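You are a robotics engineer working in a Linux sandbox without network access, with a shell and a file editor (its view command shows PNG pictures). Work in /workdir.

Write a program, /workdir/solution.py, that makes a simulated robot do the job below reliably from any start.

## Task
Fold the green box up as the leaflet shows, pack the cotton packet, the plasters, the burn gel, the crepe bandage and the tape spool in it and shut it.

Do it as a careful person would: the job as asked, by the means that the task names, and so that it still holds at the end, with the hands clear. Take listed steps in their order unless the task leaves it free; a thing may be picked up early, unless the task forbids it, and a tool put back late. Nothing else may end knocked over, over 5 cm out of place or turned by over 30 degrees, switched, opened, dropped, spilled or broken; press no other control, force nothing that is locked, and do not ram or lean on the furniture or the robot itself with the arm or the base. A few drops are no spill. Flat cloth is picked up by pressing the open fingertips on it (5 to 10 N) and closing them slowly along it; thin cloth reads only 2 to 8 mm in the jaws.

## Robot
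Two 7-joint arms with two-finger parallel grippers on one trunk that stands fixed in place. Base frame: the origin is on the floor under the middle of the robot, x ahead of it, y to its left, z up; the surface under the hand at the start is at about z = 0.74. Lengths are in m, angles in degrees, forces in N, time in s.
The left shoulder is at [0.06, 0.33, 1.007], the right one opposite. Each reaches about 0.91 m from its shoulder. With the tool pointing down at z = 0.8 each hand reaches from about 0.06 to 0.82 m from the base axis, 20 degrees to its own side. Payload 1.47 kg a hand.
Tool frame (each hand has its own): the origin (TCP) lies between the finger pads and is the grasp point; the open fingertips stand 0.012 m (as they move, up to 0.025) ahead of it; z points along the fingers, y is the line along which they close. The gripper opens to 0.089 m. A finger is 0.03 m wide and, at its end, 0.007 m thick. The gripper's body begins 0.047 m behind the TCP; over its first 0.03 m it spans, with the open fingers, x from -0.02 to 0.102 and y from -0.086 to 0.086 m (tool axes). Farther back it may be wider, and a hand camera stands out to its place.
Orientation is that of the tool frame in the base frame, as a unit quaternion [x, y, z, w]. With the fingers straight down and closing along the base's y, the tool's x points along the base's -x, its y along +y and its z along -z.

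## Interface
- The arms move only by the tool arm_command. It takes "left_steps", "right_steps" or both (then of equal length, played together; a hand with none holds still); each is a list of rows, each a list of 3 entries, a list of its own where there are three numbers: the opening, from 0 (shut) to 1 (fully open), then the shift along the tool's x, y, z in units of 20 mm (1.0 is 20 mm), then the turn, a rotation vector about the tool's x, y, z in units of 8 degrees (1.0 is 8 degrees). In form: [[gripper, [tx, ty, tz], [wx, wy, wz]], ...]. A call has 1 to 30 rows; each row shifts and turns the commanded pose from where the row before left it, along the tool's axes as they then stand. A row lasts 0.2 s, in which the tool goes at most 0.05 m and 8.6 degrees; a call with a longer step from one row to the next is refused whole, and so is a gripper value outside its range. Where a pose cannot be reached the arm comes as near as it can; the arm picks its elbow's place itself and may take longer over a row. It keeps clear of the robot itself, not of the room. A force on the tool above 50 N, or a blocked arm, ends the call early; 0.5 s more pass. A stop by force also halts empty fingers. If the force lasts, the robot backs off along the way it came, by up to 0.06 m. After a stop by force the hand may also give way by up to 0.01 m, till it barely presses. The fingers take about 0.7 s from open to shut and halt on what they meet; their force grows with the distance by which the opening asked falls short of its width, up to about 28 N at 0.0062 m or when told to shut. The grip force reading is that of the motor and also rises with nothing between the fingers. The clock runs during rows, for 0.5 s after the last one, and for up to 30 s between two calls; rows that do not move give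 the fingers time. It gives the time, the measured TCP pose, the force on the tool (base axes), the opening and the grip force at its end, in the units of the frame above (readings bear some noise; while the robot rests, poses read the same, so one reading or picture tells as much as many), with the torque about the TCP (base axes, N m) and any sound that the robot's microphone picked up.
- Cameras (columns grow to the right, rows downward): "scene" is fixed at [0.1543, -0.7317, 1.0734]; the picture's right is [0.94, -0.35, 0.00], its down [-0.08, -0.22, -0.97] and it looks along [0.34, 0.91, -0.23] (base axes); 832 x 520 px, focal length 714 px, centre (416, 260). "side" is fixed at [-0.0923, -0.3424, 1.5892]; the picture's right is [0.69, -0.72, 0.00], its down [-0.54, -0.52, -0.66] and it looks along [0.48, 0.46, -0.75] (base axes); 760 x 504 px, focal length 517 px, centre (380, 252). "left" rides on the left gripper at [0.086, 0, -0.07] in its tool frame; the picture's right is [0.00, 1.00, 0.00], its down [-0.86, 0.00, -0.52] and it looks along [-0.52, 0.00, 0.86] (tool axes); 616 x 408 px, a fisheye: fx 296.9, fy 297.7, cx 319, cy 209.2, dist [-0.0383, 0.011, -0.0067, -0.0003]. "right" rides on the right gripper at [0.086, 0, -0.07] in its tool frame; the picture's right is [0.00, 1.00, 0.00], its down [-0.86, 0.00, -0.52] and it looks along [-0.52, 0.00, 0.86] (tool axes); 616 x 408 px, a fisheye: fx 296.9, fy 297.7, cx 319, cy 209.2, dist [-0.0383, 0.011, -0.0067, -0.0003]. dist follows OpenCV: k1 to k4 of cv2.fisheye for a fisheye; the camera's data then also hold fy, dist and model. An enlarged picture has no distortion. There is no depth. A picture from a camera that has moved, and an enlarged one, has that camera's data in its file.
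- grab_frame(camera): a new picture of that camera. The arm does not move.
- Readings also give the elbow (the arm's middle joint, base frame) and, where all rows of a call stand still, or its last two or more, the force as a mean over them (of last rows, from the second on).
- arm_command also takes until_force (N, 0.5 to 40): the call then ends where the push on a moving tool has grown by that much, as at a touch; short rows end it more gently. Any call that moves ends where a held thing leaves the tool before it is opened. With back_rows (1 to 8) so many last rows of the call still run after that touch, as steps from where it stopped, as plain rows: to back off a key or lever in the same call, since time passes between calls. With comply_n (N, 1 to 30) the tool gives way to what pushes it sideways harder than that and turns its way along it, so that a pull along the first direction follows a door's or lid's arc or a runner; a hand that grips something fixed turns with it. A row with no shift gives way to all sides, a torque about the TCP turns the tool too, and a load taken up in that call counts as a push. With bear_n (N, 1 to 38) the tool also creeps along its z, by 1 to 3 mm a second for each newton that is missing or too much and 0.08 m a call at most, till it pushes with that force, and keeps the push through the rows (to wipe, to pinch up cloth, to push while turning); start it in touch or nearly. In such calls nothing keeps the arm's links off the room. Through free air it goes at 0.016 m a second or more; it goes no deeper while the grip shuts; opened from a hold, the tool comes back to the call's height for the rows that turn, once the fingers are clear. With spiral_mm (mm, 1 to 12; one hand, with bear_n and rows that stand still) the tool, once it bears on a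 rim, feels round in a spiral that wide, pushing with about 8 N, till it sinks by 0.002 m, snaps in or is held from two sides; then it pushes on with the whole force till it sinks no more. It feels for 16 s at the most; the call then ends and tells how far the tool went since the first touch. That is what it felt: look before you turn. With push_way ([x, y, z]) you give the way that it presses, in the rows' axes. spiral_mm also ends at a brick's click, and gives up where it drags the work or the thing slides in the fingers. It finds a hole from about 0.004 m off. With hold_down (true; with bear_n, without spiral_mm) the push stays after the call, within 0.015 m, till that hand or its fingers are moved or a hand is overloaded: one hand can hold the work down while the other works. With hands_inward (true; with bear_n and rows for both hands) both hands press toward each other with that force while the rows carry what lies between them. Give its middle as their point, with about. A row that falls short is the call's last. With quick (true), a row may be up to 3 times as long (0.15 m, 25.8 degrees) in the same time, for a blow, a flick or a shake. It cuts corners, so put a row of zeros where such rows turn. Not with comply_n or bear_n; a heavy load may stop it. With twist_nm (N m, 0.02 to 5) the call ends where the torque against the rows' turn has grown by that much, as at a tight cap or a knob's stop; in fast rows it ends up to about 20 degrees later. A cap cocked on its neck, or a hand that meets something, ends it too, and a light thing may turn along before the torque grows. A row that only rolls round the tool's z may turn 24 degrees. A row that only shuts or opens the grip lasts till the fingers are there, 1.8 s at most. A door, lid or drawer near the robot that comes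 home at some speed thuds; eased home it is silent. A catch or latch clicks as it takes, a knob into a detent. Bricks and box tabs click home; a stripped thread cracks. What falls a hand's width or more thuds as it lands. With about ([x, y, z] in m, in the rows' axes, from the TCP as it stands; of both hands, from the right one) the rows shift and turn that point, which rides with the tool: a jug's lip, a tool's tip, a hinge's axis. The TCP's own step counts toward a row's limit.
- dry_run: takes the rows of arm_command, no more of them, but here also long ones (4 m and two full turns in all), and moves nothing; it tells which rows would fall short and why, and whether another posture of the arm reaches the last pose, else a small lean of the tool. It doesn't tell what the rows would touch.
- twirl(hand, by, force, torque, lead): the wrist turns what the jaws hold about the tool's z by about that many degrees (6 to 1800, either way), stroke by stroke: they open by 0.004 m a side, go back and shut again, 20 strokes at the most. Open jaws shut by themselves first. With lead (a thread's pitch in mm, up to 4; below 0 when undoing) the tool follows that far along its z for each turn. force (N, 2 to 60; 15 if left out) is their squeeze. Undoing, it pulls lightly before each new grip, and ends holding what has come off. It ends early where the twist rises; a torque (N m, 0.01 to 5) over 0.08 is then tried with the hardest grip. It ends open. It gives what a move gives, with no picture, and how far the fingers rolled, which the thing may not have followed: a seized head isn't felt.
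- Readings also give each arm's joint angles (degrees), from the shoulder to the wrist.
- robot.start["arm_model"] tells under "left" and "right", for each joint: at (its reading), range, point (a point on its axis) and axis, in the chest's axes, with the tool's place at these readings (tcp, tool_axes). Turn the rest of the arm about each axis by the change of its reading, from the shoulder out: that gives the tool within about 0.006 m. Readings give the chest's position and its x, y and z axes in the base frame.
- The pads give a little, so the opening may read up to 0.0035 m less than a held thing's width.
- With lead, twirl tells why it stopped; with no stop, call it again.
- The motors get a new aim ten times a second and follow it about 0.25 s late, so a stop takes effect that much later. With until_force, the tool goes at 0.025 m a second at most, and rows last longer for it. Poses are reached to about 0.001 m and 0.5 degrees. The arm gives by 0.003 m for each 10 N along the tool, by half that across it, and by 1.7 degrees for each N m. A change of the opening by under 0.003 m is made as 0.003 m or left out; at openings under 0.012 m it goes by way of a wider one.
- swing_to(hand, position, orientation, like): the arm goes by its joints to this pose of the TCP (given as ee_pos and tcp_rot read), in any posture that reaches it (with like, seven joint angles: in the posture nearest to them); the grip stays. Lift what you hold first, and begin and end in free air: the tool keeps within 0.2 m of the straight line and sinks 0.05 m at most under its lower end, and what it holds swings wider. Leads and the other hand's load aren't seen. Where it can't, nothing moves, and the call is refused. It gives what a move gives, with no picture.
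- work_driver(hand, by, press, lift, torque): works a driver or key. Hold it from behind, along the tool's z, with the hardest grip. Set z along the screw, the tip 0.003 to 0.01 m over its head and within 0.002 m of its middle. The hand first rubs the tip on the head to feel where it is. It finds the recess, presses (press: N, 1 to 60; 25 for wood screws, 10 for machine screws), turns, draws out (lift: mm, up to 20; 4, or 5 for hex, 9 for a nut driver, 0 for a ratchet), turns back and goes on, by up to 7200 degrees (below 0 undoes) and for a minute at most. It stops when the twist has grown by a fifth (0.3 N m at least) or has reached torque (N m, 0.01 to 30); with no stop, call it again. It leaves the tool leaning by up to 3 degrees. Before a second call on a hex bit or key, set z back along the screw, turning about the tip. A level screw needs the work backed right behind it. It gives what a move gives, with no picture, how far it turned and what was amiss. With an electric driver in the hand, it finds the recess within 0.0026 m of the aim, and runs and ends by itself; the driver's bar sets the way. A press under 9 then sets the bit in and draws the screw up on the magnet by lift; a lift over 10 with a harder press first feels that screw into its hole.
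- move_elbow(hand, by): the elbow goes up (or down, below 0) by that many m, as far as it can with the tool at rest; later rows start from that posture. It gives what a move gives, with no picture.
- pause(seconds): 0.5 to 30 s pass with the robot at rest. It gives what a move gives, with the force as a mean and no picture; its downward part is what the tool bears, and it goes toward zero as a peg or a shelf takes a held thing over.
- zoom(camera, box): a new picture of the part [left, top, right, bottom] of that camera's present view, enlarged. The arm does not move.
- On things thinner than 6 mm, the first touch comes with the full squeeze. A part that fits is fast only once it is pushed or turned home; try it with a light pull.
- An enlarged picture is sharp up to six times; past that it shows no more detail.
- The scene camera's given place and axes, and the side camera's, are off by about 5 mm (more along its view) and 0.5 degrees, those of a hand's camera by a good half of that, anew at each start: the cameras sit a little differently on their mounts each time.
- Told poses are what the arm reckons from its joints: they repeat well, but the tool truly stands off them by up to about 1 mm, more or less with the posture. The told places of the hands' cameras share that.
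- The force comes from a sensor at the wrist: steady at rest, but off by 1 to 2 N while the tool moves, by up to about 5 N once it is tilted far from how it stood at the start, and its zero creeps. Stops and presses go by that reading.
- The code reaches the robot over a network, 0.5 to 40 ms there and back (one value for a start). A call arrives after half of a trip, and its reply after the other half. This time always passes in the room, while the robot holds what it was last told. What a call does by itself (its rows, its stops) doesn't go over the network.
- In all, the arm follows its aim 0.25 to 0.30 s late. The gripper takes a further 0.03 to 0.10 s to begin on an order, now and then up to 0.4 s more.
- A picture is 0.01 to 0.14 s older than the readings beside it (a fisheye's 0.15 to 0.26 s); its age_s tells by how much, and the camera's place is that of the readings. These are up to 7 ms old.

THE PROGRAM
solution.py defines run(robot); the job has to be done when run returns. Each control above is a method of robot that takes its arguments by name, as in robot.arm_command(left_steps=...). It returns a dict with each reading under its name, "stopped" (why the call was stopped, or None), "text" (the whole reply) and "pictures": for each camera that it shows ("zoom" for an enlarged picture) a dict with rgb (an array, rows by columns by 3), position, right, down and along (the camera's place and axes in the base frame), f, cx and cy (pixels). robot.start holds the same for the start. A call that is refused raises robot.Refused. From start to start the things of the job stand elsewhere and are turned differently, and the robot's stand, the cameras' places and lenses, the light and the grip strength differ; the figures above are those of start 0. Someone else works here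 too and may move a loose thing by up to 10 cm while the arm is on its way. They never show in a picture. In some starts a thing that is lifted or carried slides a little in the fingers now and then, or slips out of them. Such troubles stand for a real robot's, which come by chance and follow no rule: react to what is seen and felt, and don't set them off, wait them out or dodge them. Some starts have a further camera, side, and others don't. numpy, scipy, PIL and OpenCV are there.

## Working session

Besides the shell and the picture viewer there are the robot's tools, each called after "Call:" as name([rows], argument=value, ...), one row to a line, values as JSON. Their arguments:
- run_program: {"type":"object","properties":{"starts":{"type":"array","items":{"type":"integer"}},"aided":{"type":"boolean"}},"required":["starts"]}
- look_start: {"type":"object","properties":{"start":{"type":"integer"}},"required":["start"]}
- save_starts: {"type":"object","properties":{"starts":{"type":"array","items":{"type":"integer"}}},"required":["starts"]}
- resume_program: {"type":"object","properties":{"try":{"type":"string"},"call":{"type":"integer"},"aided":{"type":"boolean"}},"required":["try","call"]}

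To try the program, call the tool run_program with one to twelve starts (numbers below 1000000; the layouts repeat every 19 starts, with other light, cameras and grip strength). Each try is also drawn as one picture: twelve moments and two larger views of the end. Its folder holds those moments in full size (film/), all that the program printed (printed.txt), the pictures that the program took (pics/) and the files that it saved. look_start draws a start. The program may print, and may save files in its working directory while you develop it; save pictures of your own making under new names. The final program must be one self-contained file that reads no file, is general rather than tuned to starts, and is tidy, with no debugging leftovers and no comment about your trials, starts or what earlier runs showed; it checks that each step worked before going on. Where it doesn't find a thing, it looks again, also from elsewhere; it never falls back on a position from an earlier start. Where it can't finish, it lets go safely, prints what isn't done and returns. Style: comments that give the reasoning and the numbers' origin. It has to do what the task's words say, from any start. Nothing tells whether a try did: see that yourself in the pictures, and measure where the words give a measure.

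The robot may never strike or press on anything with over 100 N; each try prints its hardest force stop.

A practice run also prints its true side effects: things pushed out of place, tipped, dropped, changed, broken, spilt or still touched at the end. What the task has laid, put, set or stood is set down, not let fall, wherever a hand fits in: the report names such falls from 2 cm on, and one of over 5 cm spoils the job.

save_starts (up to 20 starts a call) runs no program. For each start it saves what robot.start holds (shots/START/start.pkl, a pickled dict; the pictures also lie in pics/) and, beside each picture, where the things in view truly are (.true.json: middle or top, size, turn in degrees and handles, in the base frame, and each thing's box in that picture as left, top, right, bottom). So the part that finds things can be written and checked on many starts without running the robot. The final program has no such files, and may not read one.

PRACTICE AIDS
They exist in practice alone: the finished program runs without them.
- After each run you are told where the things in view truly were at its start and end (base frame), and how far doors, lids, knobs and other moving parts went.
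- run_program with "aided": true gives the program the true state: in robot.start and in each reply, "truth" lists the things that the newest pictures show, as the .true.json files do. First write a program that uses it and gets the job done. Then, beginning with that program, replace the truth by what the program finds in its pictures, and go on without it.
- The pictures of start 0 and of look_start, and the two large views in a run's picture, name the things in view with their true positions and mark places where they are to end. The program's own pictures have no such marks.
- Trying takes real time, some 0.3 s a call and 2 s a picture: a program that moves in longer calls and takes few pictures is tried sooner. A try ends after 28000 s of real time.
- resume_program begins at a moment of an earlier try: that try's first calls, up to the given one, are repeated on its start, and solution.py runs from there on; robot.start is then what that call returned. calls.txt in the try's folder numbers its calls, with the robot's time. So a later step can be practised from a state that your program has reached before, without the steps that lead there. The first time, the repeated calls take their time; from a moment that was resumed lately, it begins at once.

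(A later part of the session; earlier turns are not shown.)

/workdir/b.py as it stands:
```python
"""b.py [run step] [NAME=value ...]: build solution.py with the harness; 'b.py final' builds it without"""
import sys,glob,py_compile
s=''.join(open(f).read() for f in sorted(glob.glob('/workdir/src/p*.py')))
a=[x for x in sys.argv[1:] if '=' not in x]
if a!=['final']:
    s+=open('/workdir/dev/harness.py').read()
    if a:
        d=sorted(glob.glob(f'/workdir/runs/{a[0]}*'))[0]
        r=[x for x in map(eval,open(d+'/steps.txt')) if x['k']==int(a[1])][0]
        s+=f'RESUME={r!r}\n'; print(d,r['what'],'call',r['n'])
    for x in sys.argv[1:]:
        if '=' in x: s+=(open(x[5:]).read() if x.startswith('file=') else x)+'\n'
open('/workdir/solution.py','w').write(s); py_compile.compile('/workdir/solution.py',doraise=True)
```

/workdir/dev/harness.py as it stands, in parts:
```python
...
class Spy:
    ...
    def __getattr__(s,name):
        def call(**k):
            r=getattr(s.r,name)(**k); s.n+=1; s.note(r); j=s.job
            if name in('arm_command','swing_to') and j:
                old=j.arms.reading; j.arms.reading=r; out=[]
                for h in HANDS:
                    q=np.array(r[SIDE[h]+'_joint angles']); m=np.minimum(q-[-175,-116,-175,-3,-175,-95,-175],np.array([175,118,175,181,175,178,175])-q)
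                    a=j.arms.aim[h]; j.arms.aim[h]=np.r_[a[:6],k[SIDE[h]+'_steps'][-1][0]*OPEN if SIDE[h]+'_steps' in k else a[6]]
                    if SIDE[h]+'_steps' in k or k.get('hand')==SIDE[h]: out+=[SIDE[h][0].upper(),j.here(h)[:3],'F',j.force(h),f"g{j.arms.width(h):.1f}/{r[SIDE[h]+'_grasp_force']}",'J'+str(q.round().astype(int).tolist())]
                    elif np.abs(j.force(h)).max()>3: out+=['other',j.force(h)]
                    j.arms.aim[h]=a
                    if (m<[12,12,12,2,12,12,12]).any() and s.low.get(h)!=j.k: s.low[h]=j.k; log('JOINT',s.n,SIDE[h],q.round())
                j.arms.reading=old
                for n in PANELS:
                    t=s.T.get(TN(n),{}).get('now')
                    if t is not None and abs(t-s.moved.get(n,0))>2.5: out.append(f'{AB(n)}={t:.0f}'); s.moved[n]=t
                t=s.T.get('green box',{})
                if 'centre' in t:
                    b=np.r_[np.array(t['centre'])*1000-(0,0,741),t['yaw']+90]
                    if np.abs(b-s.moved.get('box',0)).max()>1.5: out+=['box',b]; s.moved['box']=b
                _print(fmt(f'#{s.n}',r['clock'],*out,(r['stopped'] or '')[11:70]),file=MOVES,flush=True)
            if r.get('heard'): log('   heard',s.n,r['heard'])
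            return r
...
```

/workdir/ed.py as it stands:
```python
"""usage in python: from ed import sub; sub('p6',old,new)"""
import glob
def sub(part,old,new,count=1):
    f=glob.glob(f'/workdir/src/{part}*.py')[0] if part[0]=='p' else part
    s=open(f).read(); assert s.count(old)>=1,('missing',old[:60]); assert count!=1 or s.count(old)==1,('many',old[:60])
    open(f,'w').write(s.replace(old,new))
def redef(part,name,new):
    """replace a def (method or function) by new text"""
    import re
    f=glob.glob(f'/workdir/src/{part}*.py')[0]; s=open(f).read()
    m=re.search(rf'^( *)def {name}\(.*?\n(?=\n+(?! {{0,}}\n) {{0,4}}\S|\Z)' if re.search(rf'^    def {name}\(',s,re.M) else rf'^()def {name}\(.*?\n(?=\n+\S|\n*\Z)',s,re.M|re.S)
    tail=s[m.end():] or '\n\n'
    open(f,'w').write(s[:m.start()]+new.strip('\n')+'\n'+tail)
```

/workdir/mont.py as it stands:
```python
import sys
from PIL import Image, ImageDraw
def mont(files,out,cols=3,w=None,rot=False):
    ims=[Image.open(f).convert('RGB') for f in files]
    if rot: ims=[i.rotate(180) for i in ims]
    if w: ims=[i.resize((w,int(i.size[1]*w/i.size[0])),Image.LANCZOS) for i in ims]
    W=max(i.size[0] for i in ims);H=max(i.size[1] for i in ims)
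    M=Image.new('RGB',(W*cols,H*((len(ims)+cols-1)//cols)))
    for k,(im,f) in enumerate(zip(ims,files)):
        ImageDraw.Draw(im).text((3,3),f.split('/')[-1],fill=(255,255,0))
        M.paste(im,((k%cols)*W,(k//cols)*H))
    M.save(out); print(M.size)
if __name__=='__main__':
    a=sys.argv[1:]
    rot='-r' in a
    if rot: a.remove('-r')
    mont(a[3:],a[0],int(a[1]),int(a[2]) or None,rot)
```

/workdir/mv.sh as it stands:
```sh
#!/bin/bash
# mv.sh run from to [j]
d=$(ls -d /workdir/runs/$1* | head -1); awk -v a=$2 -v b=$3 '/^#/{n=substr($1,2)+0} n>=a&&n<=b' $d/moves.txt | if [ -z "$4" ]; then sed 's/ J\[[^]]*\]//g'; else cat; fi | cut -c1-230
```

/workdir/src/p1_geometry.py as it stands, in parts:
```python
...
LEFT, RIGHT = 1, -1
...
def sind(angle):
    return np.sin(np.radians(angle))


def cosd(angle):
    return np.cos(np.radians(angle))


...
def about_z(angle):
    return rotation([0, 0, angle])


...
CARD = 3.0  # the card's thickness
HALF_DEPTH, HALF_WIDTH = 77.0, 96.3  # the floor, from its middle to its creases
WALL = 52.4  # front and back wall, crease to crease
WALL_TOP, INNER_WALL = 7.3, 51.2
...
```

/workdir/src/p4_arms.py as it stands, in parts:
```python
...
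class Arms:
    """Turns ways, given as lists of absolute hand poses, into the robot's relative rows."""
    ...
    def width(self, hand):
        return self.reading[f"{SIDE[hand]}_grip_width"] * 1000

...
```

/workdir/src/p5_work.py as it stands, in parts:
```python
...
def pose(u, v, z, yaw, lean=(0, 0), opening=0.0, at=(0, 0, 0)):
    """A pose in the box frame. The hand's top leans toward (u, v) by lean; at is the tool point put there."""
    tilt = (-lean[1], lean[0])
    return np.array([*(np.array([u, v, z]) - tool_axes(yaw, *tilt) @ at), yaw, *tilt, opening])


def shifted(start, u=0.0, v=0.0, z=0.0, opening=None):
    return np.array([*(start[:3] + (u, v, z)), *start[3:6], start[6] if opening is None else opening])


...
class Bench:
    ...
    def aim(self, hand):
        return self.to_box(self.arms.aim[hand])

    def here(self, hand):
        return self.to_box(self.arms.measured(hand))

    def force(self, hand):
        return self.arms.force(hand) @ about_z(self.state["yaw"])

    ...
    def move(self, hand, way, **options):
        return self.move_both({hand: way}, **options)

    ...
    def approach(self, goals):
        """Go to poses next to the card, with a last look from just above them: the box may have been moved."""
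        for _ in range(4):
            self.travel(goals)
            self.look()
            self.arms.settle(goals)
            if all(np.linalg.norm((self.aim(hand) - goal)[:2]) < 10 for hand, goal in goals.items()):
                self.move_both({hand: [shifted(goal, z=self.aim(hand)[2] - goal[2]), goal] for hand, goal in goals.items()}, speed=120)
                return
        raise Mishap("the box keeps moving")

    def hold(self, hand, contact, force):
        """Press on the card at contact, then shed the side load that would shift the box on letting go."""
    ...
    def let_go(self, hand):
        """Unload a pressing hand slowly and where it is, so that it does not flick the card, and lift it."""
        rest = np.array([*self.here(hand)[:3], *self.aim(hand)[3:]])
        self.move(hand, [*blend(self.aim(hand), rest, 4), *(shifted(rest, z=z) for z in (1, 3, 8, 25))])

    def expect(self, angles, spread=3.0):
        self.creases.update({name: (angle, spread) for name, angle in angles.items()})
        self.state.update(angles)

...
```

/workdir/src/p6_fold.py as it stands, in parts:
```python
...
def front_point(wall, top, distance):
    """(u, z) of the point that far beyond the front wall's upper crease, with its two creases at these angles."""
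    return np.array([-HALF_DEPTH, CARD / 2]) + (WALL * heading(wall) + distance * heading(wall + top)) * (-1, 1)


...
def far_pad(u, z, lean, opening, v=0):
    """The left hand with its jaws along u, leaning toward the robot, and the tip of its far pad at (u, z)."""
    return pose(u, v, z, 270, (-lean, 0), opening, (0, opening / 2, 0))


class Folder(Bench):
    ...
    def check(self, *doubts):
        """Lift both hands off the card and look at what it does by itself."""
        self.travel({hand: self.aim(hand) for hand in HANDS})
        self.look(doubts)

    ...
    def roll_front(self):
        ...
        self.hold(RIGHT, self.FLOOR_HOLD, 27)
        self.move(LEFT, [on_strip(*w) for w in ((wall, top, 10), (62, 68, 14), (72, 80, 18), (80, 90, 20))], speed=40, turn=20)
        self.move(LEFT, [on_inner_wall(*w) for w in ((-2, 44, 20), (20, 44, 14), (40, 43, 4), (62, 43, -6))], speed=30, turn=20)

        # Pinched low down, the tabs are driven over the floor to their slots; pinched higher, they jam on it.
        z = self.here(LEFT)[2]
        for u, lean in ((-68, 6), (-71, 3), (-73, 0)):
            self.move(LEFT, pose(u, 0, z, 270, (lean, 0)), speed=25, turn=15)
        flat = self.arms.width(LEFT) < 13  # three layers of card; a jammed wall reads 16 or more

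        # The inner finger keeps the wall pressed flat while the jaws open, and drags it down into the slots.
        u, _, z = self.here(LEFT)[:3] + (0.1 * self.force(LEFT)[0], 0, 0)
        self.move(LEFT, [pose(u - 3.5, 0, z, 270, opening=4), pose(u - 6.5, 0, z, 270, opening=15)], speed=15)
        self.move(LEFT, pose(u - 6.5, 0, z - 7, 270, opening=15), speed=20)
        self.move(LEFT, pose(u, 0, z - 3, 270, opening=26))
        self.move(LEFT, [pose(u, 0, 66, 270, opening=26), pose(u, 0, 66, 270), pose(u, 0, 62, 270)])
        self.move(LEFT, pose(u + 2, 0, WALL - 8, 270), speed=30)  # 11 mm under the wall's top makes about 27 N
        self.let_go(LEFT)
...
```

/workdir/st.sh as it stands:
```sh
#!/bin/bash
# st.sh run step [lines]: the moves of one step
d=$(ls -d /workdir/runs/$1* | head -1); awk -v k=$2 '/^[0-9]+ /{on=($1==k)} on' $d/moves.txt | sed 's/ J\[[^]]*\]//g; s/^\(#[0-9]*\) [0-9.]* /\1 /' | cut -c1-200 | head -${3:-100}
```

```bash
cd /workdir && ./mv.sh 077 191 195; python3 mont.py /tmp/a.png 3 520 runs/077*/s19[1-5].jpg
```

```text
#191 263.2 L [-78,-0.9,51.6] F [-1.2,-0.1,4.4] g70.1/1.4 other [-0.5,-1.8,26] FW=90 WT=67 IW=10 
#192 266.6 L [-64.4,-0.8,21.8] F [-3.1,-0.5,10.5] g37.6/6.4 other [-0.2,-1.3,25.7] WT=99 IW=58 LFE=91 
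#193 267.9 L [-65.5,-0.8,25.4] F [-3.5,0.1,9.1] g31.7/22.0 other [-0.1,-1.4,25.9] 
#194 269.5 L [-68.2,-0.9,27.7] F [-4.6,0.8,16.5] g20.3/27.9 other [0.1,-1.2,25.6] 
#195 270.5 L [-69.5,-1,27.7] F [-1.8,0.6,15.1] g18.9/23.7 other [-0.1,-1.2,25.7] WT=96 IW=65 
(1560, 1000)
```

View /tmp/a.png

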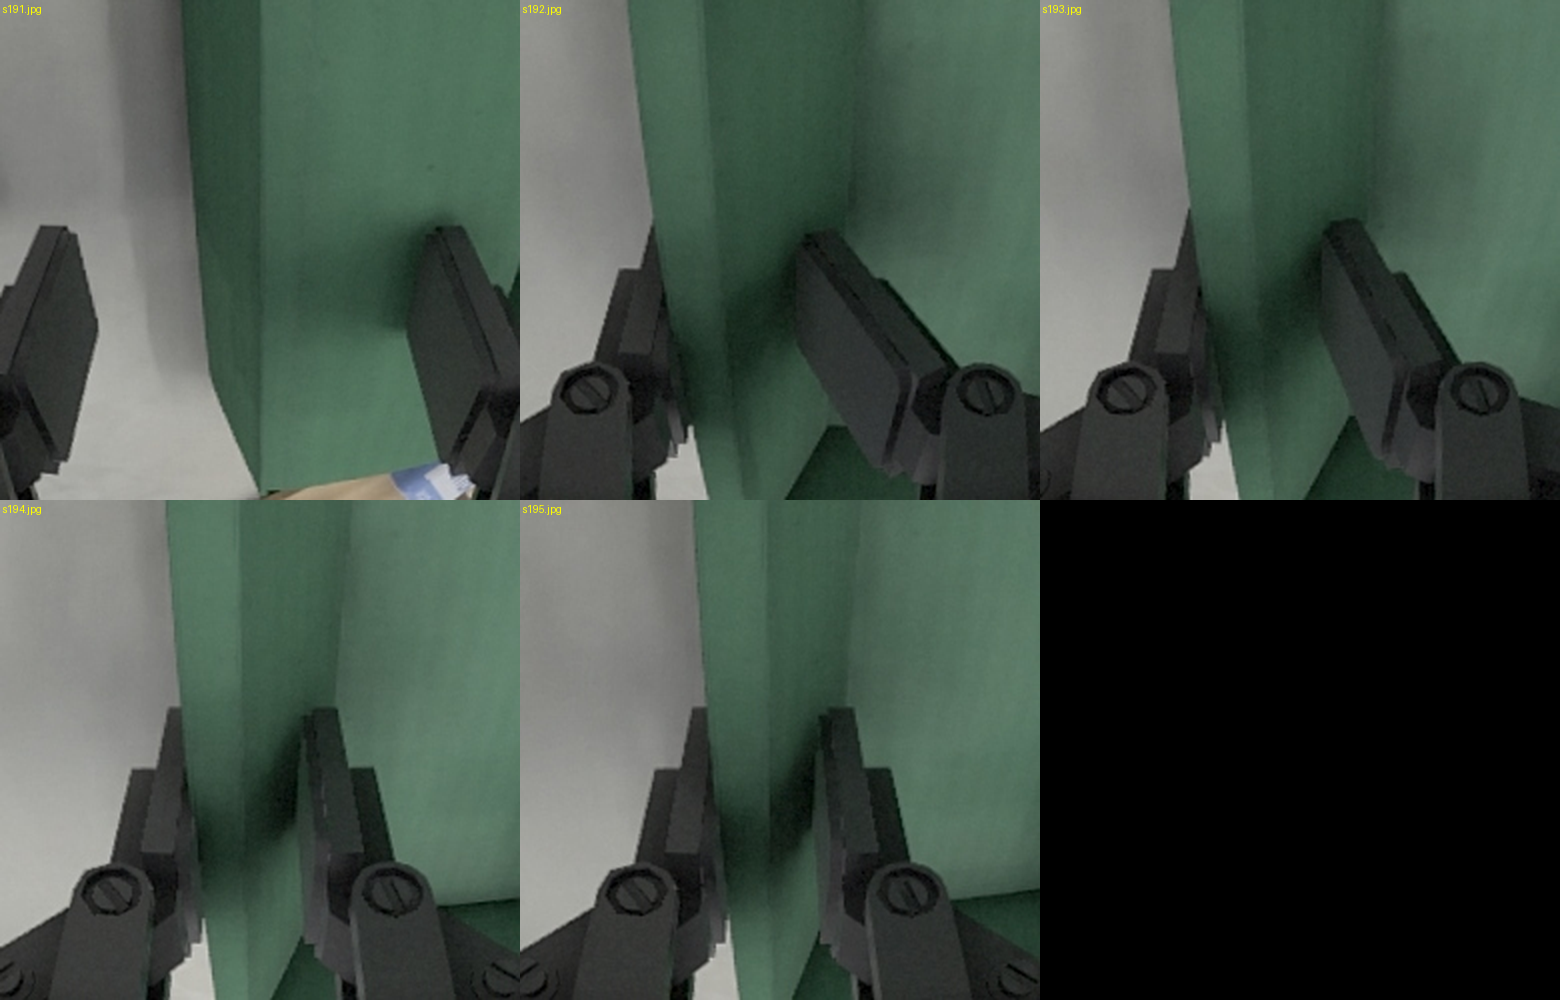

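```bash
cd /workdir && python3 - <<'E'
from ed import *
sub('p6','''        flat = self.arms.width(LEFT) < 13  # three layers of card; a jammed wall reads 16 or more
''','''        for _ in range(4):
            if self.arms.width(LEFT) < 13:  # three layers of card; a jammed wall reads 16 or more
                break
            self.move(LEFT, shifted(self.aim(LEFT), z=np.clip(0.5 * (self.force(LEFT)[2] + 4), 1, 6)), speed=15)
        flat = self.arms.width(LEFT) < 13
''')
E
python3 b.py 076_start6 10 TRIES=1 STOP_AFTER=10
```

```text
/workdir/runs/076_start6 locking the inner wall call 181
```

Call:
resume_program(try="076_start6", call=181, aided=true)

```text
start 6: the program ran to its end; ended at 291 s after 35 calls; force stops 0; side effects: none; picture: runs/078_start6/film.png
truly, at the start (base frame, m): green box middle [0.379, 0.168, 0.741], turned -107.0 degrees; cotton packet middle [0.465, -0.063, 0.761], turned -71.0 degrees; green box inside top [0.381, 0.167, 0.743], turned -107.0 degrees; plasters middle [0.401, -0.166, 0.759], turned -85.0 degrees; burn gel middle [0.286, -0.139, 0.76], turned -75.0 degrees; crepe bandage middle [0.483, -0.157, 0.761], turned -79.0 degrees; tape spool middle [0.368, -0.073, 0.758], turned -79.0 degrees; goods board middle [0.382, -0.121, 0.744], turned -79.0 degrees; green box back wall middle [0.478, 0.137, 0.741], turned to -0.0 degrees (shut 90.0, open 0.0); green box right back ear middle [0.44, 0.02, 0.741], turned to 0.0 degrees (shut 90.0, open 0.0); green box lid middle [0.571, 0.107, 0.741], turned to 0.0 degrees (shut 90.0, open 0.0); green box right side middle [0.342, 0.05, 0.741], turned to 0.0 degrees (shut 90.0, open 0.0); green box left back ear middle [0.514, 0.254, 0.741], turned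 to 0.0 degrees (shut 90.0, open 0.0); green box right lid wing middle [0.541, -0.001, 0.741], turned to -0.0 degrees (shut 90.0, open 0.0); green box left side middle [0.416, 0.285, 0.741], turned to -0.0 degrees (shut 90.0, open 0.0); green box front wall middle [0.281, 0.198, 0.741], turned to -0.0 degrees (shut 90.0, open 0.0)
truly, at the end (base frame, m): green box middle [0.443, 0.182, 0.742], turned -97.0 degrees; cotton packet middle [0.465, -0.063, 0.761], turned -71.0 degrees; green box inside top [0.445, 0.182, 0.743], turned -97.0 degrees; plasters middle [0.401, -0.166, 0.759], turned -85.0 degrees; burn gel middle [0.286, -0.139, 0.76], turned -75.0 degrees; crepe bandage middle [0.483, -0.157, 0.761], turned -79.0 degrees; tape spool middle [0.368, -0.073, 0.758], turned -79.0 degrees; green box inner wall middle [0.358, 0.192, 0.803], turned to 41.5 degrees (shut 90.0, open 0.0); green box wall top middle [0.335, 0.195, 0.787], turned to 55.0 degrees (shut 90.0, open 0.0); green box front wall middle [0.351, 0.193, 0.762], turned to 51.8 degrees (shut 90.0, open 0.0); green box right front ear middle [0.363, 0.124, 0.767], turned to 90.4 degrees (shut 90.0, open 0.0); green box left front ear middle [0.377, 0.257, 0.767], turned to 88.3 degrees (shut 90.0, open 0.0); green box back wall middle [0.546, 0.17, 0.742], turned to 0.0 degrees (shut 90.0, open 0.0); green box right back ear middle [0.528, 0.061, 0.768], turned to -28.9 degrees (shut 90.0, open 0.0); green box right side middle [0.432, 0.087, 0.768], turned to 91.1 degrees (shut 90.0, open 0.0); green box left side middle [0.454, 0.277, 0.768], turned to 91.2 degrees (shut 90.0, open 0.0)
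truly, parts that move: green box back wall turns from 90 (shut) to 0 (open) degrees: -0 at the start, -0 to 2.1 on the way, 0 at the end; green box right back ear turns from 90 (shut) to 0 (open) degrees: 0 at the start, -28.9 to 0 on the way, -28.9 at the end; green box lid turns from 90 (shut) to 0 (open) degrees: 0 at the start, 0 to 0 on the way, 0 at the end; green box right side turns from 90 (shut) to 0 (open) degrees: 0 at the start, 0 to 91.6 on the way, 91.1 at the end; green box left back ear turns from 90 (shut) to 0 (open) degrees: 0 at the start, 0 to 0 on the way, 0 at the end; green box right lid wing turns from 90 (shut) to 0 (open) degrees: -0 at the start, -0 to -0 on the way, -0 at the end; green box left side turns from 90 (shut) to 0 (open) degrees: -0 at the start, -0 to 91.7 on the way, 91.2 at the end; green box front wall turns from 90 (shut) to 0 (open) degrees: -0 at the start, -0 to 90.5 on the way, 51.8 at the end
Not right yet: locking the inner wall.
Stopped: locking the inner wall failed.
```

```bash
cd /workdir && ./mv.sh 078 191 206
```

```text
#191 263.0 L [-77.4,-0.5,51.7] F [-1.1,-0.3,4.1] g70.1/1.4 other [-0.5,0.2,24.3] FW=90 WT=66 IW=10 
#192 266.4 L [-63.9,-1,21.8] F [-3.2,-0.5,10.5] g37.6/5.8 other [-0.3,0.5,24.2] WT=99 IW=57 
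#193 267.7 L [-65.1,-1.1,25.6] F [-4.1,0,10.8] g31.2/22.9 other [-0.2,0.5,24.1] 
#194 269.2 L [-68,-1.1,27.5] F [-5,1.1,16.5] g20.3/28.0 other [-0.1,0.5,24.2] IW=61 
#195 270.2 L [-69.4,-1.2,27.7] F [-1.7,0.5,15] g18.9/23.9 other [-0.1,0.1,24.2] WT=95 IW=65 
#196 271.4 L [-69.5,-1.3,27.9] F [6.8,-1.5,0.2] g18.9/23.9 other [-0.7,-0.1,24.8] 
#197 272.1 L [-69.7,-1.3,29.6] F [8.3,-1.8,0.3] g18.4/23.0 other [-1.2,-0.6,25.2] IW=68 
#198 272.9 L [-69.8,-1.1,31.5] F [6.9,-2.9,0.3] g17.9/22.1 other [-1.4,-0.8,26.3] WT=91 IW=72 
#199 273.7 L [-69.8,-1.3,33.4] F [6.7,-0.2,0.2] g17.3/20.4 other [-1.8,-1,26.2] IW=75 box [443,182,3,-7] 
#200 275.9 L [-72.7,-1.1,33.8] F [1.3,0.1,-0.4] g16.3/4.6 WT=88 box [442,181,1,-7] row 2 (left hand): the held thing left the tool; the comman
#201 276.7 R [54.7,-24.5,4.9] F [-4.4,-4.2,29.2] g0.0/23.1 
#202 277.5 L [-72.8,-0.8,34.1] F [5.3,-0.5,0.2] g16.0/3.5 other [-3.4,-3,29] 
#203 278.4 L [-72.4,-0.8,31.6] F [0.9,0.4,10.2] g16.3/5.0 other [-2.9,-2.7,28.5] 
#204 279.2 L [-68.9,0.3,31.2] F [0.9,-0.4,2] g26.4/0.2 other [-3.2,-2.7,28.5] IW=60 
#205 281.3 L [-69.1,0.3,62.5] F [0.1,0.4,1.4] g0.0/21.8 other [-3.1,-2.8,28.7] FW=53 WT=65 IW=47 
#206 282.5 L [-67.6,-0.5,55.5] F [-12.6,3.2,30.5] g0.0/22.3 other [-2.3,-1.9,27.6] WT=60 IW=59 LFE=94 RFE=95 
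```

```bash
cd /workdir && python3 - <<'E'
from ed import *
redef('p6','roll_front','''
    def roll_front(self):
        """Roll the inner wall over the ears, pinch it flat against the front wall and press its tabs home."""
        def rolling(wall, bend, lean, radius):
            """The far fingertip on the inner wall, with the two upper creases bent by that much together."""
            top = np.interp(bend, [0, 77, 102, 146], [0, 67, 72, 98])  # the first crease's share
            u, z = front_point(wall, top, WALL_TOP) + about_z(-wall - bend)[:2, :2] @ (-radius, -CARD / 2)
            if wall + bend + lean < 180:  # the back of the tip touches, 7 mm nearer to the edge than its pad
                return pose(u - 7 * cosd(wall + bend), 0, z + 7 * sind(wall + bend), 270, (-lean, 0), 64, (0, 32 + 7, 0))
            span = u + HALF_DEPTH + CARD / 2  # the near finger stays just outside the front wall
            return far_pad(u, z, lean, max(span / cosd(lean), span * cosd(lean) + (z - 54) * sind(lean)) + 2)

        def at_rest():
            return self.state["front wall"], self.state["wall top"] + self.state["inner wall"]

        self.approach({LEFT: shifted(rolling(*at_rest(), 10, 39), u=-14, z=4), RIGHT: shifted(self.FLOOR_HOLD, z=17)})
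        self.hold(RIGHT, self.FLOOR_HOLD, 27)
        wall, bend = at_rest()
        way = [rolling(*w) for w in np.linspace((wall, bend, 10, 39), (91, bend + 16, 25, 42), 7)]
        way += [rolling(91, b, np.interp(b, [75, 110, 130, 152], [25, 14, 4, -6]), 42) for b in np.linspace(bend + 24, 152, 10)]
        self.move(LEFT, way, speed=40, turn=20)

        # Pinched low down, the tabs are driven over the floor to their slots; pinched higher, they jam on it.
        z = self.here(LEFT)[2]
        for u, lean in ((-68, 6), (-71, 3), (-73, 0)):
            self.move(LEFT, pose(u, 0, z, 270, (lean, 0)), speed=25, turn=15)
        flat = self.arms.width(LEFT) < 13  # three layers of card; a jammed wall reads 16 or more

        # The inner finger keeps the wall pressed flat while the jaws open, and drags it down into the slots.
        u, _, z = self.here(LEFT)[:3] + (0.1 * self.force(LEFT)[0], 0, 0)
        self.move(LEFT, [pose(u - 3.5, 0, z, 270, opening=4), pose(u - 6.5, 0, z, 270, opening=15)], speed=15)
        self.move(LEFT, pose(u - 6.5, 0, z - 7, 270, opening=15), speed=20)
        self.move(LEFT, pose(u, 0, z - 3, 270, opening=26))
        self.move(LEFT, pose(u, 0, 66, 270, opening=26))
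        if flat:
            self.move(LEFT, [pose(u, 0, 66, 270), pose(u, 0, 62, 270)])
            self.move(LEFT, pose(u + 2, 0, WALL - 8, 270), speed=30)  # 11 mm under the wall's top makes about 27 N
        self.let_go(LEFT)
        self.let_go(RIGHT)
        self.expect({"front wall": 90, "wall top": 92, "inner wall": 87})
        self.expect({"left side": 91, "right side": 91}, 1)
        self.check([{"front wall": 51, "wall top": a, "inner wall": b} for a, b in ((40, 0), (45, 15), (55, 35), (55, 60))])
        return flat and self.state["front wall"] > 82
''')
E
python3 b.py 076_start6 10 TRIES=1 STOP_AFTER=10
```

```text
/workdir/runs/076_start6 locking the inner wall call 181
```

Call:
resume_program(try="076_start6", call=181, aided=true)

```text
start 6: the program ran to its end; ended at 283 s after 25 calls; force stops 0; side effects: none; picture: runs/079_start6/film.png
truly, at the start (base frame, m): green box middle [0.379, 0.168, 0.741], turned -107.0 degrees; cotton packet middle [0.465, -0.063, 0.761], turned -71.0 degrees; green box inside top [0.381, 0.167, 0.743], turned -107.0 degrees; plasters middle [0.401, -0.166, 0.759], turned -85.0 degrees; burn gel middle [0.286, -0.139, 0.76], turned -75.0 degrees; crepe bandage middle [0.483, -0.157, 0.761], turned -79.0 degrees; tape spool middle [0.368, -0.073, 0.758], turned -79.0 degrees; goods board middle [0.382, -0.121, 0.744], turned -79.0 degrees; green box back wall middle [0.478, 0.137, 0.741], turned to -0.0 degrees (shut 90.0, open 0.0); green box right back ear middle [0.44, 0.02, 0.741], turned to 0.0 degrees (shut 90.0, open 0.0); green box lid middle [0.571, 0.107, 0.741], turned to 0.0 degrees (shut 90.0, open 0.0); green box right side middle [0.342, 0.05, 0.741], turned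 to 0.0 degrees (shut 90.0, open 0.0); green box left back ear middle [0.514, 0.254, 0.741], turned to 0.0 degrees (shut 90.0, open 0.0); green box right lid wing middle [0.541, -0.001, 0.741], turned to -0.0 degrees (shut 90.0, open 0.0); green box left side middle [0.416, 0.285, 0.741], turned to -0.0 degrees (shut 90.0, open 0.0); green box front wall middle [0.281, 0.198, 0.741], turned to -0.0 degrees (shut 90.0, open 0.0)
truly, at the end (base frame, m): green box middle [0.444, 0.181, 0.742], turned -97.0 degrees; cotton packet middle [0.465, -0.063, 0.761], turned -71.0 degrees; green box inside top [0.446, 0.181, 0.743], turned -97.0 degrees; plasters middle [0.401, -0.166, 0.759], turned -85.0 degrees; burn gel middle [0.286, -0.139, 0.76], turned -75.0 degrees; crepe bandage middle [0.483, -0.157, 0.761], turned -79.0 degrees; tape spool middle [0.368, -0.073, 0.758], turned -79.0 degrees; green box wall top middle [0.371, 0.19, 0.794], turned to 91.5 degrees (shut 90.0, open 0.0); green box inner wall middle [0.375, 0.19, 0.768], turned to 87.8 degrees (shut 90.0, open 0.0); green box front wall middle [0.368, 0.191, 0.768], turned to 89.5 degrees (shut 90.0, open 0.0); green box right front ear middle [0.363, 0.124, 0.767], turned to 89.6 degrees (shut 90.0, open 0.0); green box left front ear middle [0.38, 0.256, 0.767], turned to 89.6 degrees (shut 90.0, open 0.0); green box back wall middle [0.547, 0.169, 0.742], turned to 0.0 degrees (shut 90.0, open 0.0); green box right back ear middle [0.529, 0.06, 0.768], turned to -28.9 degrees (shut 90.0, open 0.0); green box right side middle [0.432, 0.086, 0.768], turned to 91.3 degrees (shut 90.0, open 0.0); green box left side middle [0.456, 0.276, 0.768], turned to 91.3 degrees (shut 90.0, open 0.0)
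truly, parts that move: green box back wall turns from 90 (shut) to 0 (open) degrees: -0 at the start, -0 to 0.1 on the way, 0 at the end; green box right back ear turns from 90 (shut) to 0 (open) degrees: 0 at the start, -28.9 to 0 on the way, -28.9 at the end; green box lid turns from 90 (shut) to 0 (open) degrees: 0 at the start, 0 to 0 on the way, -0 at the end; green box right side turns from 90 (shut) to 0 (open) degrees: 0 at the start, 0 to 91.6 on the way, 91.3 at the end; green box left back ear turns from 90 (shut) to 0 (open) degrees: 0 at the start, 0 to 0 on the way, 0 at the end; green box right lid wing turns from 90 (shut) to 0 (open) degrees: -0 at the start, -0 to -0 on the way, -0 at the end; green box left side turns from 90 (shut) to 0 (open) degrees: -0 at the start, -0 to 91.7 on the way, 91.3 at the end; green box front wall turns from 90 (shut) to 0 (open) degrees: -0 at the start, -0 to 90.6 on the way, 89.5 at the end
```

```bash
cd /workdir && ./mv.sh 079 191 206 | sed 's/other \[[^]]*\]//'
```

```text
#191 266.0 L [-65.1,0.5,20.3] F [1.6,-0.6,4.1] g37.1/1.2  FW=89 WT=98 IW=49 
#192 266.7 L [-70.7,0.5,21.5] F [-8.3,-0.5,6.1] g18.9/27.4  WT=74 IW=94 LFE=92 
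#193 267.8 L [-72.9,0.6,21.2] F [-4.8,0.5,5.5] g9.9/27.7  WT=69 IW=111 box [445,182,0,-7] 
#194 268.8 L [-72.7,0.5,20.9] F [1,2,3.3] g9.6/27.4  LFE=90 
#195 270.8 L [-76.9,-0.5,21.1] F [6.4,-0.6,-3] g16.0/3.4  WT=74 IW=106 
#196 271.7 L [-76.6,-0.2,16.5] F [4.6,0.4,3.4] g15.7/2.4  WT=79 IW=101 
#197 273.0 L [-73,0.5,18.8] F [-0.2,-0.2,0] g25.6/0.1  
#198 274.0 L [-72.9,0.2,66.7] F [-0.1,-0.2,-0.1] g25.6/0.1  
#199 275.4 L [-73.3,-0.4,62.3] F [0.1,-0.5,0.1] g0.0/22.6  
#200 276.5 L [-70.8,0.2,55.1] F [-11.1,3.3,27.4] g0.0/21.6  WT=91 IW=88 
   heard 200 click,click
#201 278.7 L [-71.3,0.2,80.4] F [-0.1,-0.1,-0.1] g0.0/22.1  
#202 280.9 R [56.3,-24.7,29.4] F [0.1,0,0.1] g0.0/22.5 
#203 282.1 L [-71.2,0.3,90.8] F [0.1,-0.5,0.1] g0.0/23.0 R [57.5,-24.8,90.3] F [0,-0.1,0.2] g0.0/22.5 
  look 206 [445,180,-7] q0.98 err [1.2,-1.4,0.2] FW=90(90) WT=92(92) IW=87(88) RBE=-31(-29)
end 206 real 49
```

```bash
cd /workdir && python3 - <<'E'
from ed import *
sub('p6','np.linspace(bend + 24, 152, 10)]','np.linspace(bend + 24, 158, 11)]')
sub('p6','''        z = self.here(LEFT)[2]
        for u, lean''','''        z = min(self.here(LEFT)[2], 18)
        for u, lean''')
sub('dev/harness.py',"out+=['other',j.force(h)]","out+=['other',j.force(h),'J'+str(q.round().astype(int).tolist())]")
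E
cat > dev/short.py <<'E'
_mv=Arms.move
def mv(s,*a,**k):
    global ROWS_PER_CALL
    ROWS_PER_CALL=SHORT[2] if SHORT[0]<=s.robot.n<=SHORT[1] else 30
    return _mv(s,*a,**k)
Arms.move=mv
E
./st.sh 076_start9 3 9;  python3 b.py 076_start9 3 TRIES=1 STOP_AFTER=3 "SHORT=(71,71,4)" file=dev/short.py
```

```text
3 raising the right side #55 t82
#56 L [0.1,36.1,90] F [0.1,-0.2,-0.2] g0.0/18.0 R [0.2,-113.5,90.8] F [-0.6,-0.6,-0.6] g88.5/0.0 
  look 59 [406,201,-15] q0.96 err [-2,-0.3,-0.3]
#60 L [0.1,34.6,20.1] F [0.1,-0.1,0] g0.0/17.9 R [-0.3,-112.9,17] F [-0.2,-0.1,0.4] g88.5/0.1 
#61 L [1.6,34.7,7.3] F [-6.1,-1.3,19.8] g0.0/18.1 
#62 L [1.7,34.7,7.2] F [-4.7,-1,28.2] g0.0/18.2 
#63 L [1.6,34.7,7.2] F [0.7,-0.6,23] g0.0/18.0 
#64 L [1.6,34.6,7.1] F [-3,-0.5,29] g0.0/18.1 
#65 other [-2.8,-0.4,28.5] R [0.7,-104.3,2.3] F [0.2,-6.7,0.1] g88.9/0.7 
/workdir/runs/076_start9 raising the right side call 55
```

Call:
resume_program(try="076_start9", call=55, aided=true)

```text
start 9: the program ran to its end; ended at 124 s after 28 calls; force stops 0; side effects: none; picture: runs/080_start9/film.png
truly, at the start (base frame, m): green box middle [0.425, 0.153, 0.741], turned -107.0 degrees; cotton packet middle [0.506, -0.079, 0.761], turned -80.0 degrees; green box inside top [0.427, 0.152, 0.743], turned -107.0 degrees; plasters middle [0.427, -0.172, 0.759], turned -94.0 degrees; burn gel middle [0.318, -0.128, 0.76], turned -84.0 degrees; crepe bandage middle [0.51, -0.175, 0.761], turned -88.0 degrees; tape spool middle [0.409, -0.074, 0.758], turned -88.0 degrees; goods board middle [0.416, -0.124, 0.744], turned -88.0 degrees; green box left side middle [0.461, 0.27, 0.741], turned to 0.0 degrees (shut 90.0, open 0.0); green box front wall middle [0.326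, 0.183, 0.741], turned to -0.0 degrees (shut 90.0, open 0.0); green box left front ear middle [0.363, 0.301, 0.741], turned to -0.0 degrees (shut 90.0, open 0.0); green box wall top middle [0.298, 0.192, 0.741], turned to -0.0 degrees (shut 90.0, open 0.0); green box back wall middle [0.524, 0.122, 0.741], turned to -0.0 degrees (shut 90.0, open 0.0); green box left back ear middle [0.559, 0.24, 0.741], turned to 0.0 degrees (shut 90.0, open 0.0); green box inner wall middle [0.27, 0.201, 0.741], turned to -0.0 degrees (shut 90.0, open 0.0); green box right side middle [0.389, 0.035, 0.741], turned to 0.0 degrees (shut 90.0, open 0.0)
truly, at the end (base frame, m): green box middle [0.409, 0.203, 0.742], turned -105.0 degrees; cotton packet middle [0.506, -0.079, 0.761], turned -80.0 degrees; green box inside top [0.411, 0.202, 0.743], turned -105.0 degrees; plasters middle [0.427, -0.172, 0.759], turned -94.0 degrees; burn gel middle [0.318, -0.128, 0.76], turned -84.0 degrees; crepe bandage middle [0.51, -0.175, 0.761], turned -88.0 degrees; tape spool middle [0.409, -0.074, 0.758], turned -88.0 degrees; green box right side middle [0.384, 0.111, 0.768], turned to 93.3 degrees (shut 90.0, open 0.0); green box left side middle [0.434, 0.295, 0.768], turned to 92.6 degrees (shut 90.0, open 0.0); green box right front ear middle [0.286, 0.12, 0.769], turned to -36.2 degrees (shut 90.0, open 0.0); green box right back ear middle [0.473, 0.069, 0.769], turned to -36.1 degrees (shut 90.0, open 0.0); green box left front ear middle [0.345, 0.336, 0.769], turned to -34.7 degrees (shut 90.0, open 0.0); green box left back ear middle [0.533, 0.285, 0.769], turned to -34.7 degrees (shut 90.0, open 0.0); green box front wall middle [0.31, 0.23, 0.742], turned to 0.1 degrees (shut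 90.0, open 0.0); green box back wall middle [0.509, 0.175, 0.742], turned to 0.1 degrees (shut 90.0, open 0.0); green box wall top middle [0.281, 0.237, 0.742], turned to -0.0 degrees (shut 90.0, open 0.0)
truly, parts that move: green box left side turns from 90 (shut) to 0 (open) degrees: 0 at the start, 0 to 156.4 on the way, 92.6 at the end; green box front wall turns from 90 (shut) to 0 (open) degrees: -0 at the start, -0 to 0.1 on the way, 0.1 at the end; green box left front ear turns from 90 (shut) to 0 (open) degrees: -0 at the start, -64.1 to -0 on the way, -34.7 at the end; green box wall top turns from 90 (shut) to 0 (open) degrees: -0 at the start, -0 to -0 on the way, -0 at the end; green box back wall turns from 90 (shut) to 0 (open) degrees: -0 at the start, -0 to 0.1 on the way, 0.1 at the end; green box left back ear turns from 90 (shut) to 0 (open) degrees: 0 at the start, -64.1 to 0 on the way, -34.7 at the end; green box inner wall turns from 90 (shut) to 0 (open) degrees: -0 at the start, -0 to -0 on the way, -0 at the end; green box right side turns from 90 (shut) to 0 (open) degrees: 0 at the start, 0 to 157 on the way, 93.3 at the end
```

```bash
cd /workdir && ./mv.sh 080 69 80 j
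```

```text
#69 97.7 other [-0.2,2.1,25.5] J[18,8,-12,146,40,36,41] R [1.1,-96.7,26.9] F [0.5,-12,2.2] g89.3/0.7 J[58,28,-4,113,5,37,66] RS=28 
#70 98.4 other [-0.3,2.2,25.3] J[18,8,-12,146,40,36,41] R [1.2,-92.1,33.9] F [0.4,-11.4,3.6] g89.3/1.4 J[58,28,-5,112,4,38,66] RS=38 
#71 100.4 other [-0.6,2,25.4] J[18,8,-12,146,40,36,41] R [-0.4,-113.2,11] F [0.3,0.2,0] g88.5/0.0 J[59,27,-6,118,7,32,64] RS=14 
#72 101.8 other [-0.6,1.9,26.2] J[18,8,-12,146,40,36,41] R [0.1,-106.5,26.1] F [1.1,0.7,1] g88.5/0.1 J[32,23,24,134,33,1,34] 
#73 103.1 other [-0.3,1.8,25.2] J[18,8,-12,146,40,36,41] R [0.3,-92.2,48.9] F [2.1,-1.7,-1.9] g88.9/1.1 J[24,23,32,134,36,-2,31] RS=42 
#74 104.5 other [-0.3,1.8,25.9] J[18,8,-12,146,40,36,41] R [-0.4,-73.5,52] F [0,-2.5,1] g40.3/1.3 J[29,22,28,132,34,1,34] RS=97 
#75 106.5 other [0.2,3.7,24.5] J[18,8,-12,146,40,36,41] R [0.4,-49.7,26.9] F [-1.9,-13.1,11.8] g32.7/4.9 J[34,28,23,126,31,0,36] RS=148 RFE=-29 RBE=-29 box [409,203,0,-15] 
#76 107.2 other [0.3,3.8,24.4] J[18,8,-12,146,40,36,41] R [0.2,-48.8,25.3] F [-1.2,-13.1,11.5] g32.7/4.7 J[34,28,23,126,31,0,36] RFE=-39 RBE=-39 
#78 119.5 other [-0.1,3.3,25] J[18,8,-12,146,40,36,41] R [-0.2,-103.1,70.1] F [0.7,0.8,0.2] g30.4/0.1 J[44,14,9,131,18,17,51] RS=93 RFE=-36 RBE=-36 
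#79 121.7 L [0.7,35.9,31] F [0.3,0,0] g0.0/18.3 J[18,4,-13,145,35,40,46] 
#80 122.9 L [0.8,35.8,90.6] F [0.3,-0.2,-0.5] g0.0/17.9 J[17,-5,-13,144,26,49,55] R [0.4,-102.7,90.7] F [0.7,0.6,0.3] g30.4/0.0 J[44,11,8,131,16,21,53] 
  look 83 [408,202,-15] q0.97 err [-1.5,-0.2,-0.3] RS=93(93) RFE=-38(-36) RBE=-36(-36)
end 83 real 44
```

```bash
cd /workdir; ls; ls src dev t; wc -l src/*.py; cat b.py
```

```text
__pycache__
b.py
dev
ed.py
jn.py
last.sh
mk.sh
mont.py
mv.sh
off.py
pics
res.py
runs
shots
sm.py
solution.py
src
st.sh
start0
t
tools.py
dev:
e1.py
e2.py
e3.py
e4.py
e5.py
e6.py
film.py
harness.py
lib.py
model.py
ops.py
r.py
short.py

src:
p1_geometry.py
p2_vision.py
p3_goods.py
p4_arms.py
p5_work.py
p6_fold.py
p7_pack.py

t:
base.py
ev.py
flat.py
goods0.py
goods1.py
show.py
  176 src/p1_geometry.py
  187 src/p2_vision.py
   83 src/p3_goods.py
  130 src/p4_arms.py
  160 src/p5_work.py
  350 src/p6_fold.py
  128 src/p7_pack.py
 1214 total
"""b.py [run step] [NAME=value ...]: build solution.py with the harness; 'b.py final' builds it without"""
import sys,glob,py_compile
s=''.join(open(f).read() for f in sorted(glob.glob('/workdir/src/p*.py')))
a=[x for x in sys.argv[1:] if '=' not in x]
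if a!=['final']:
    s+=open('/workdir/dev/harness.py').read()
    if a:
        d=sorted(glob.glob(f'/workdir/runs/{a[0]}*'))[0]
        r=[x for x in map(eval,open(d+'/steps.txt')) if x['k']==int(a[1])][0]
        s+=f'RESUME={r!r}\n'; print(d,r['what'],'call',r['n'])
    for x in sys.argv[1:]:
        if '=' in x: s+=(open(x[5:]).read() if x.startswith('file=') else x)+'\n'
open('/workdir/solution.py','w').write(s); py_compile.compile('/workdir/solution.py',doraise=True)
```

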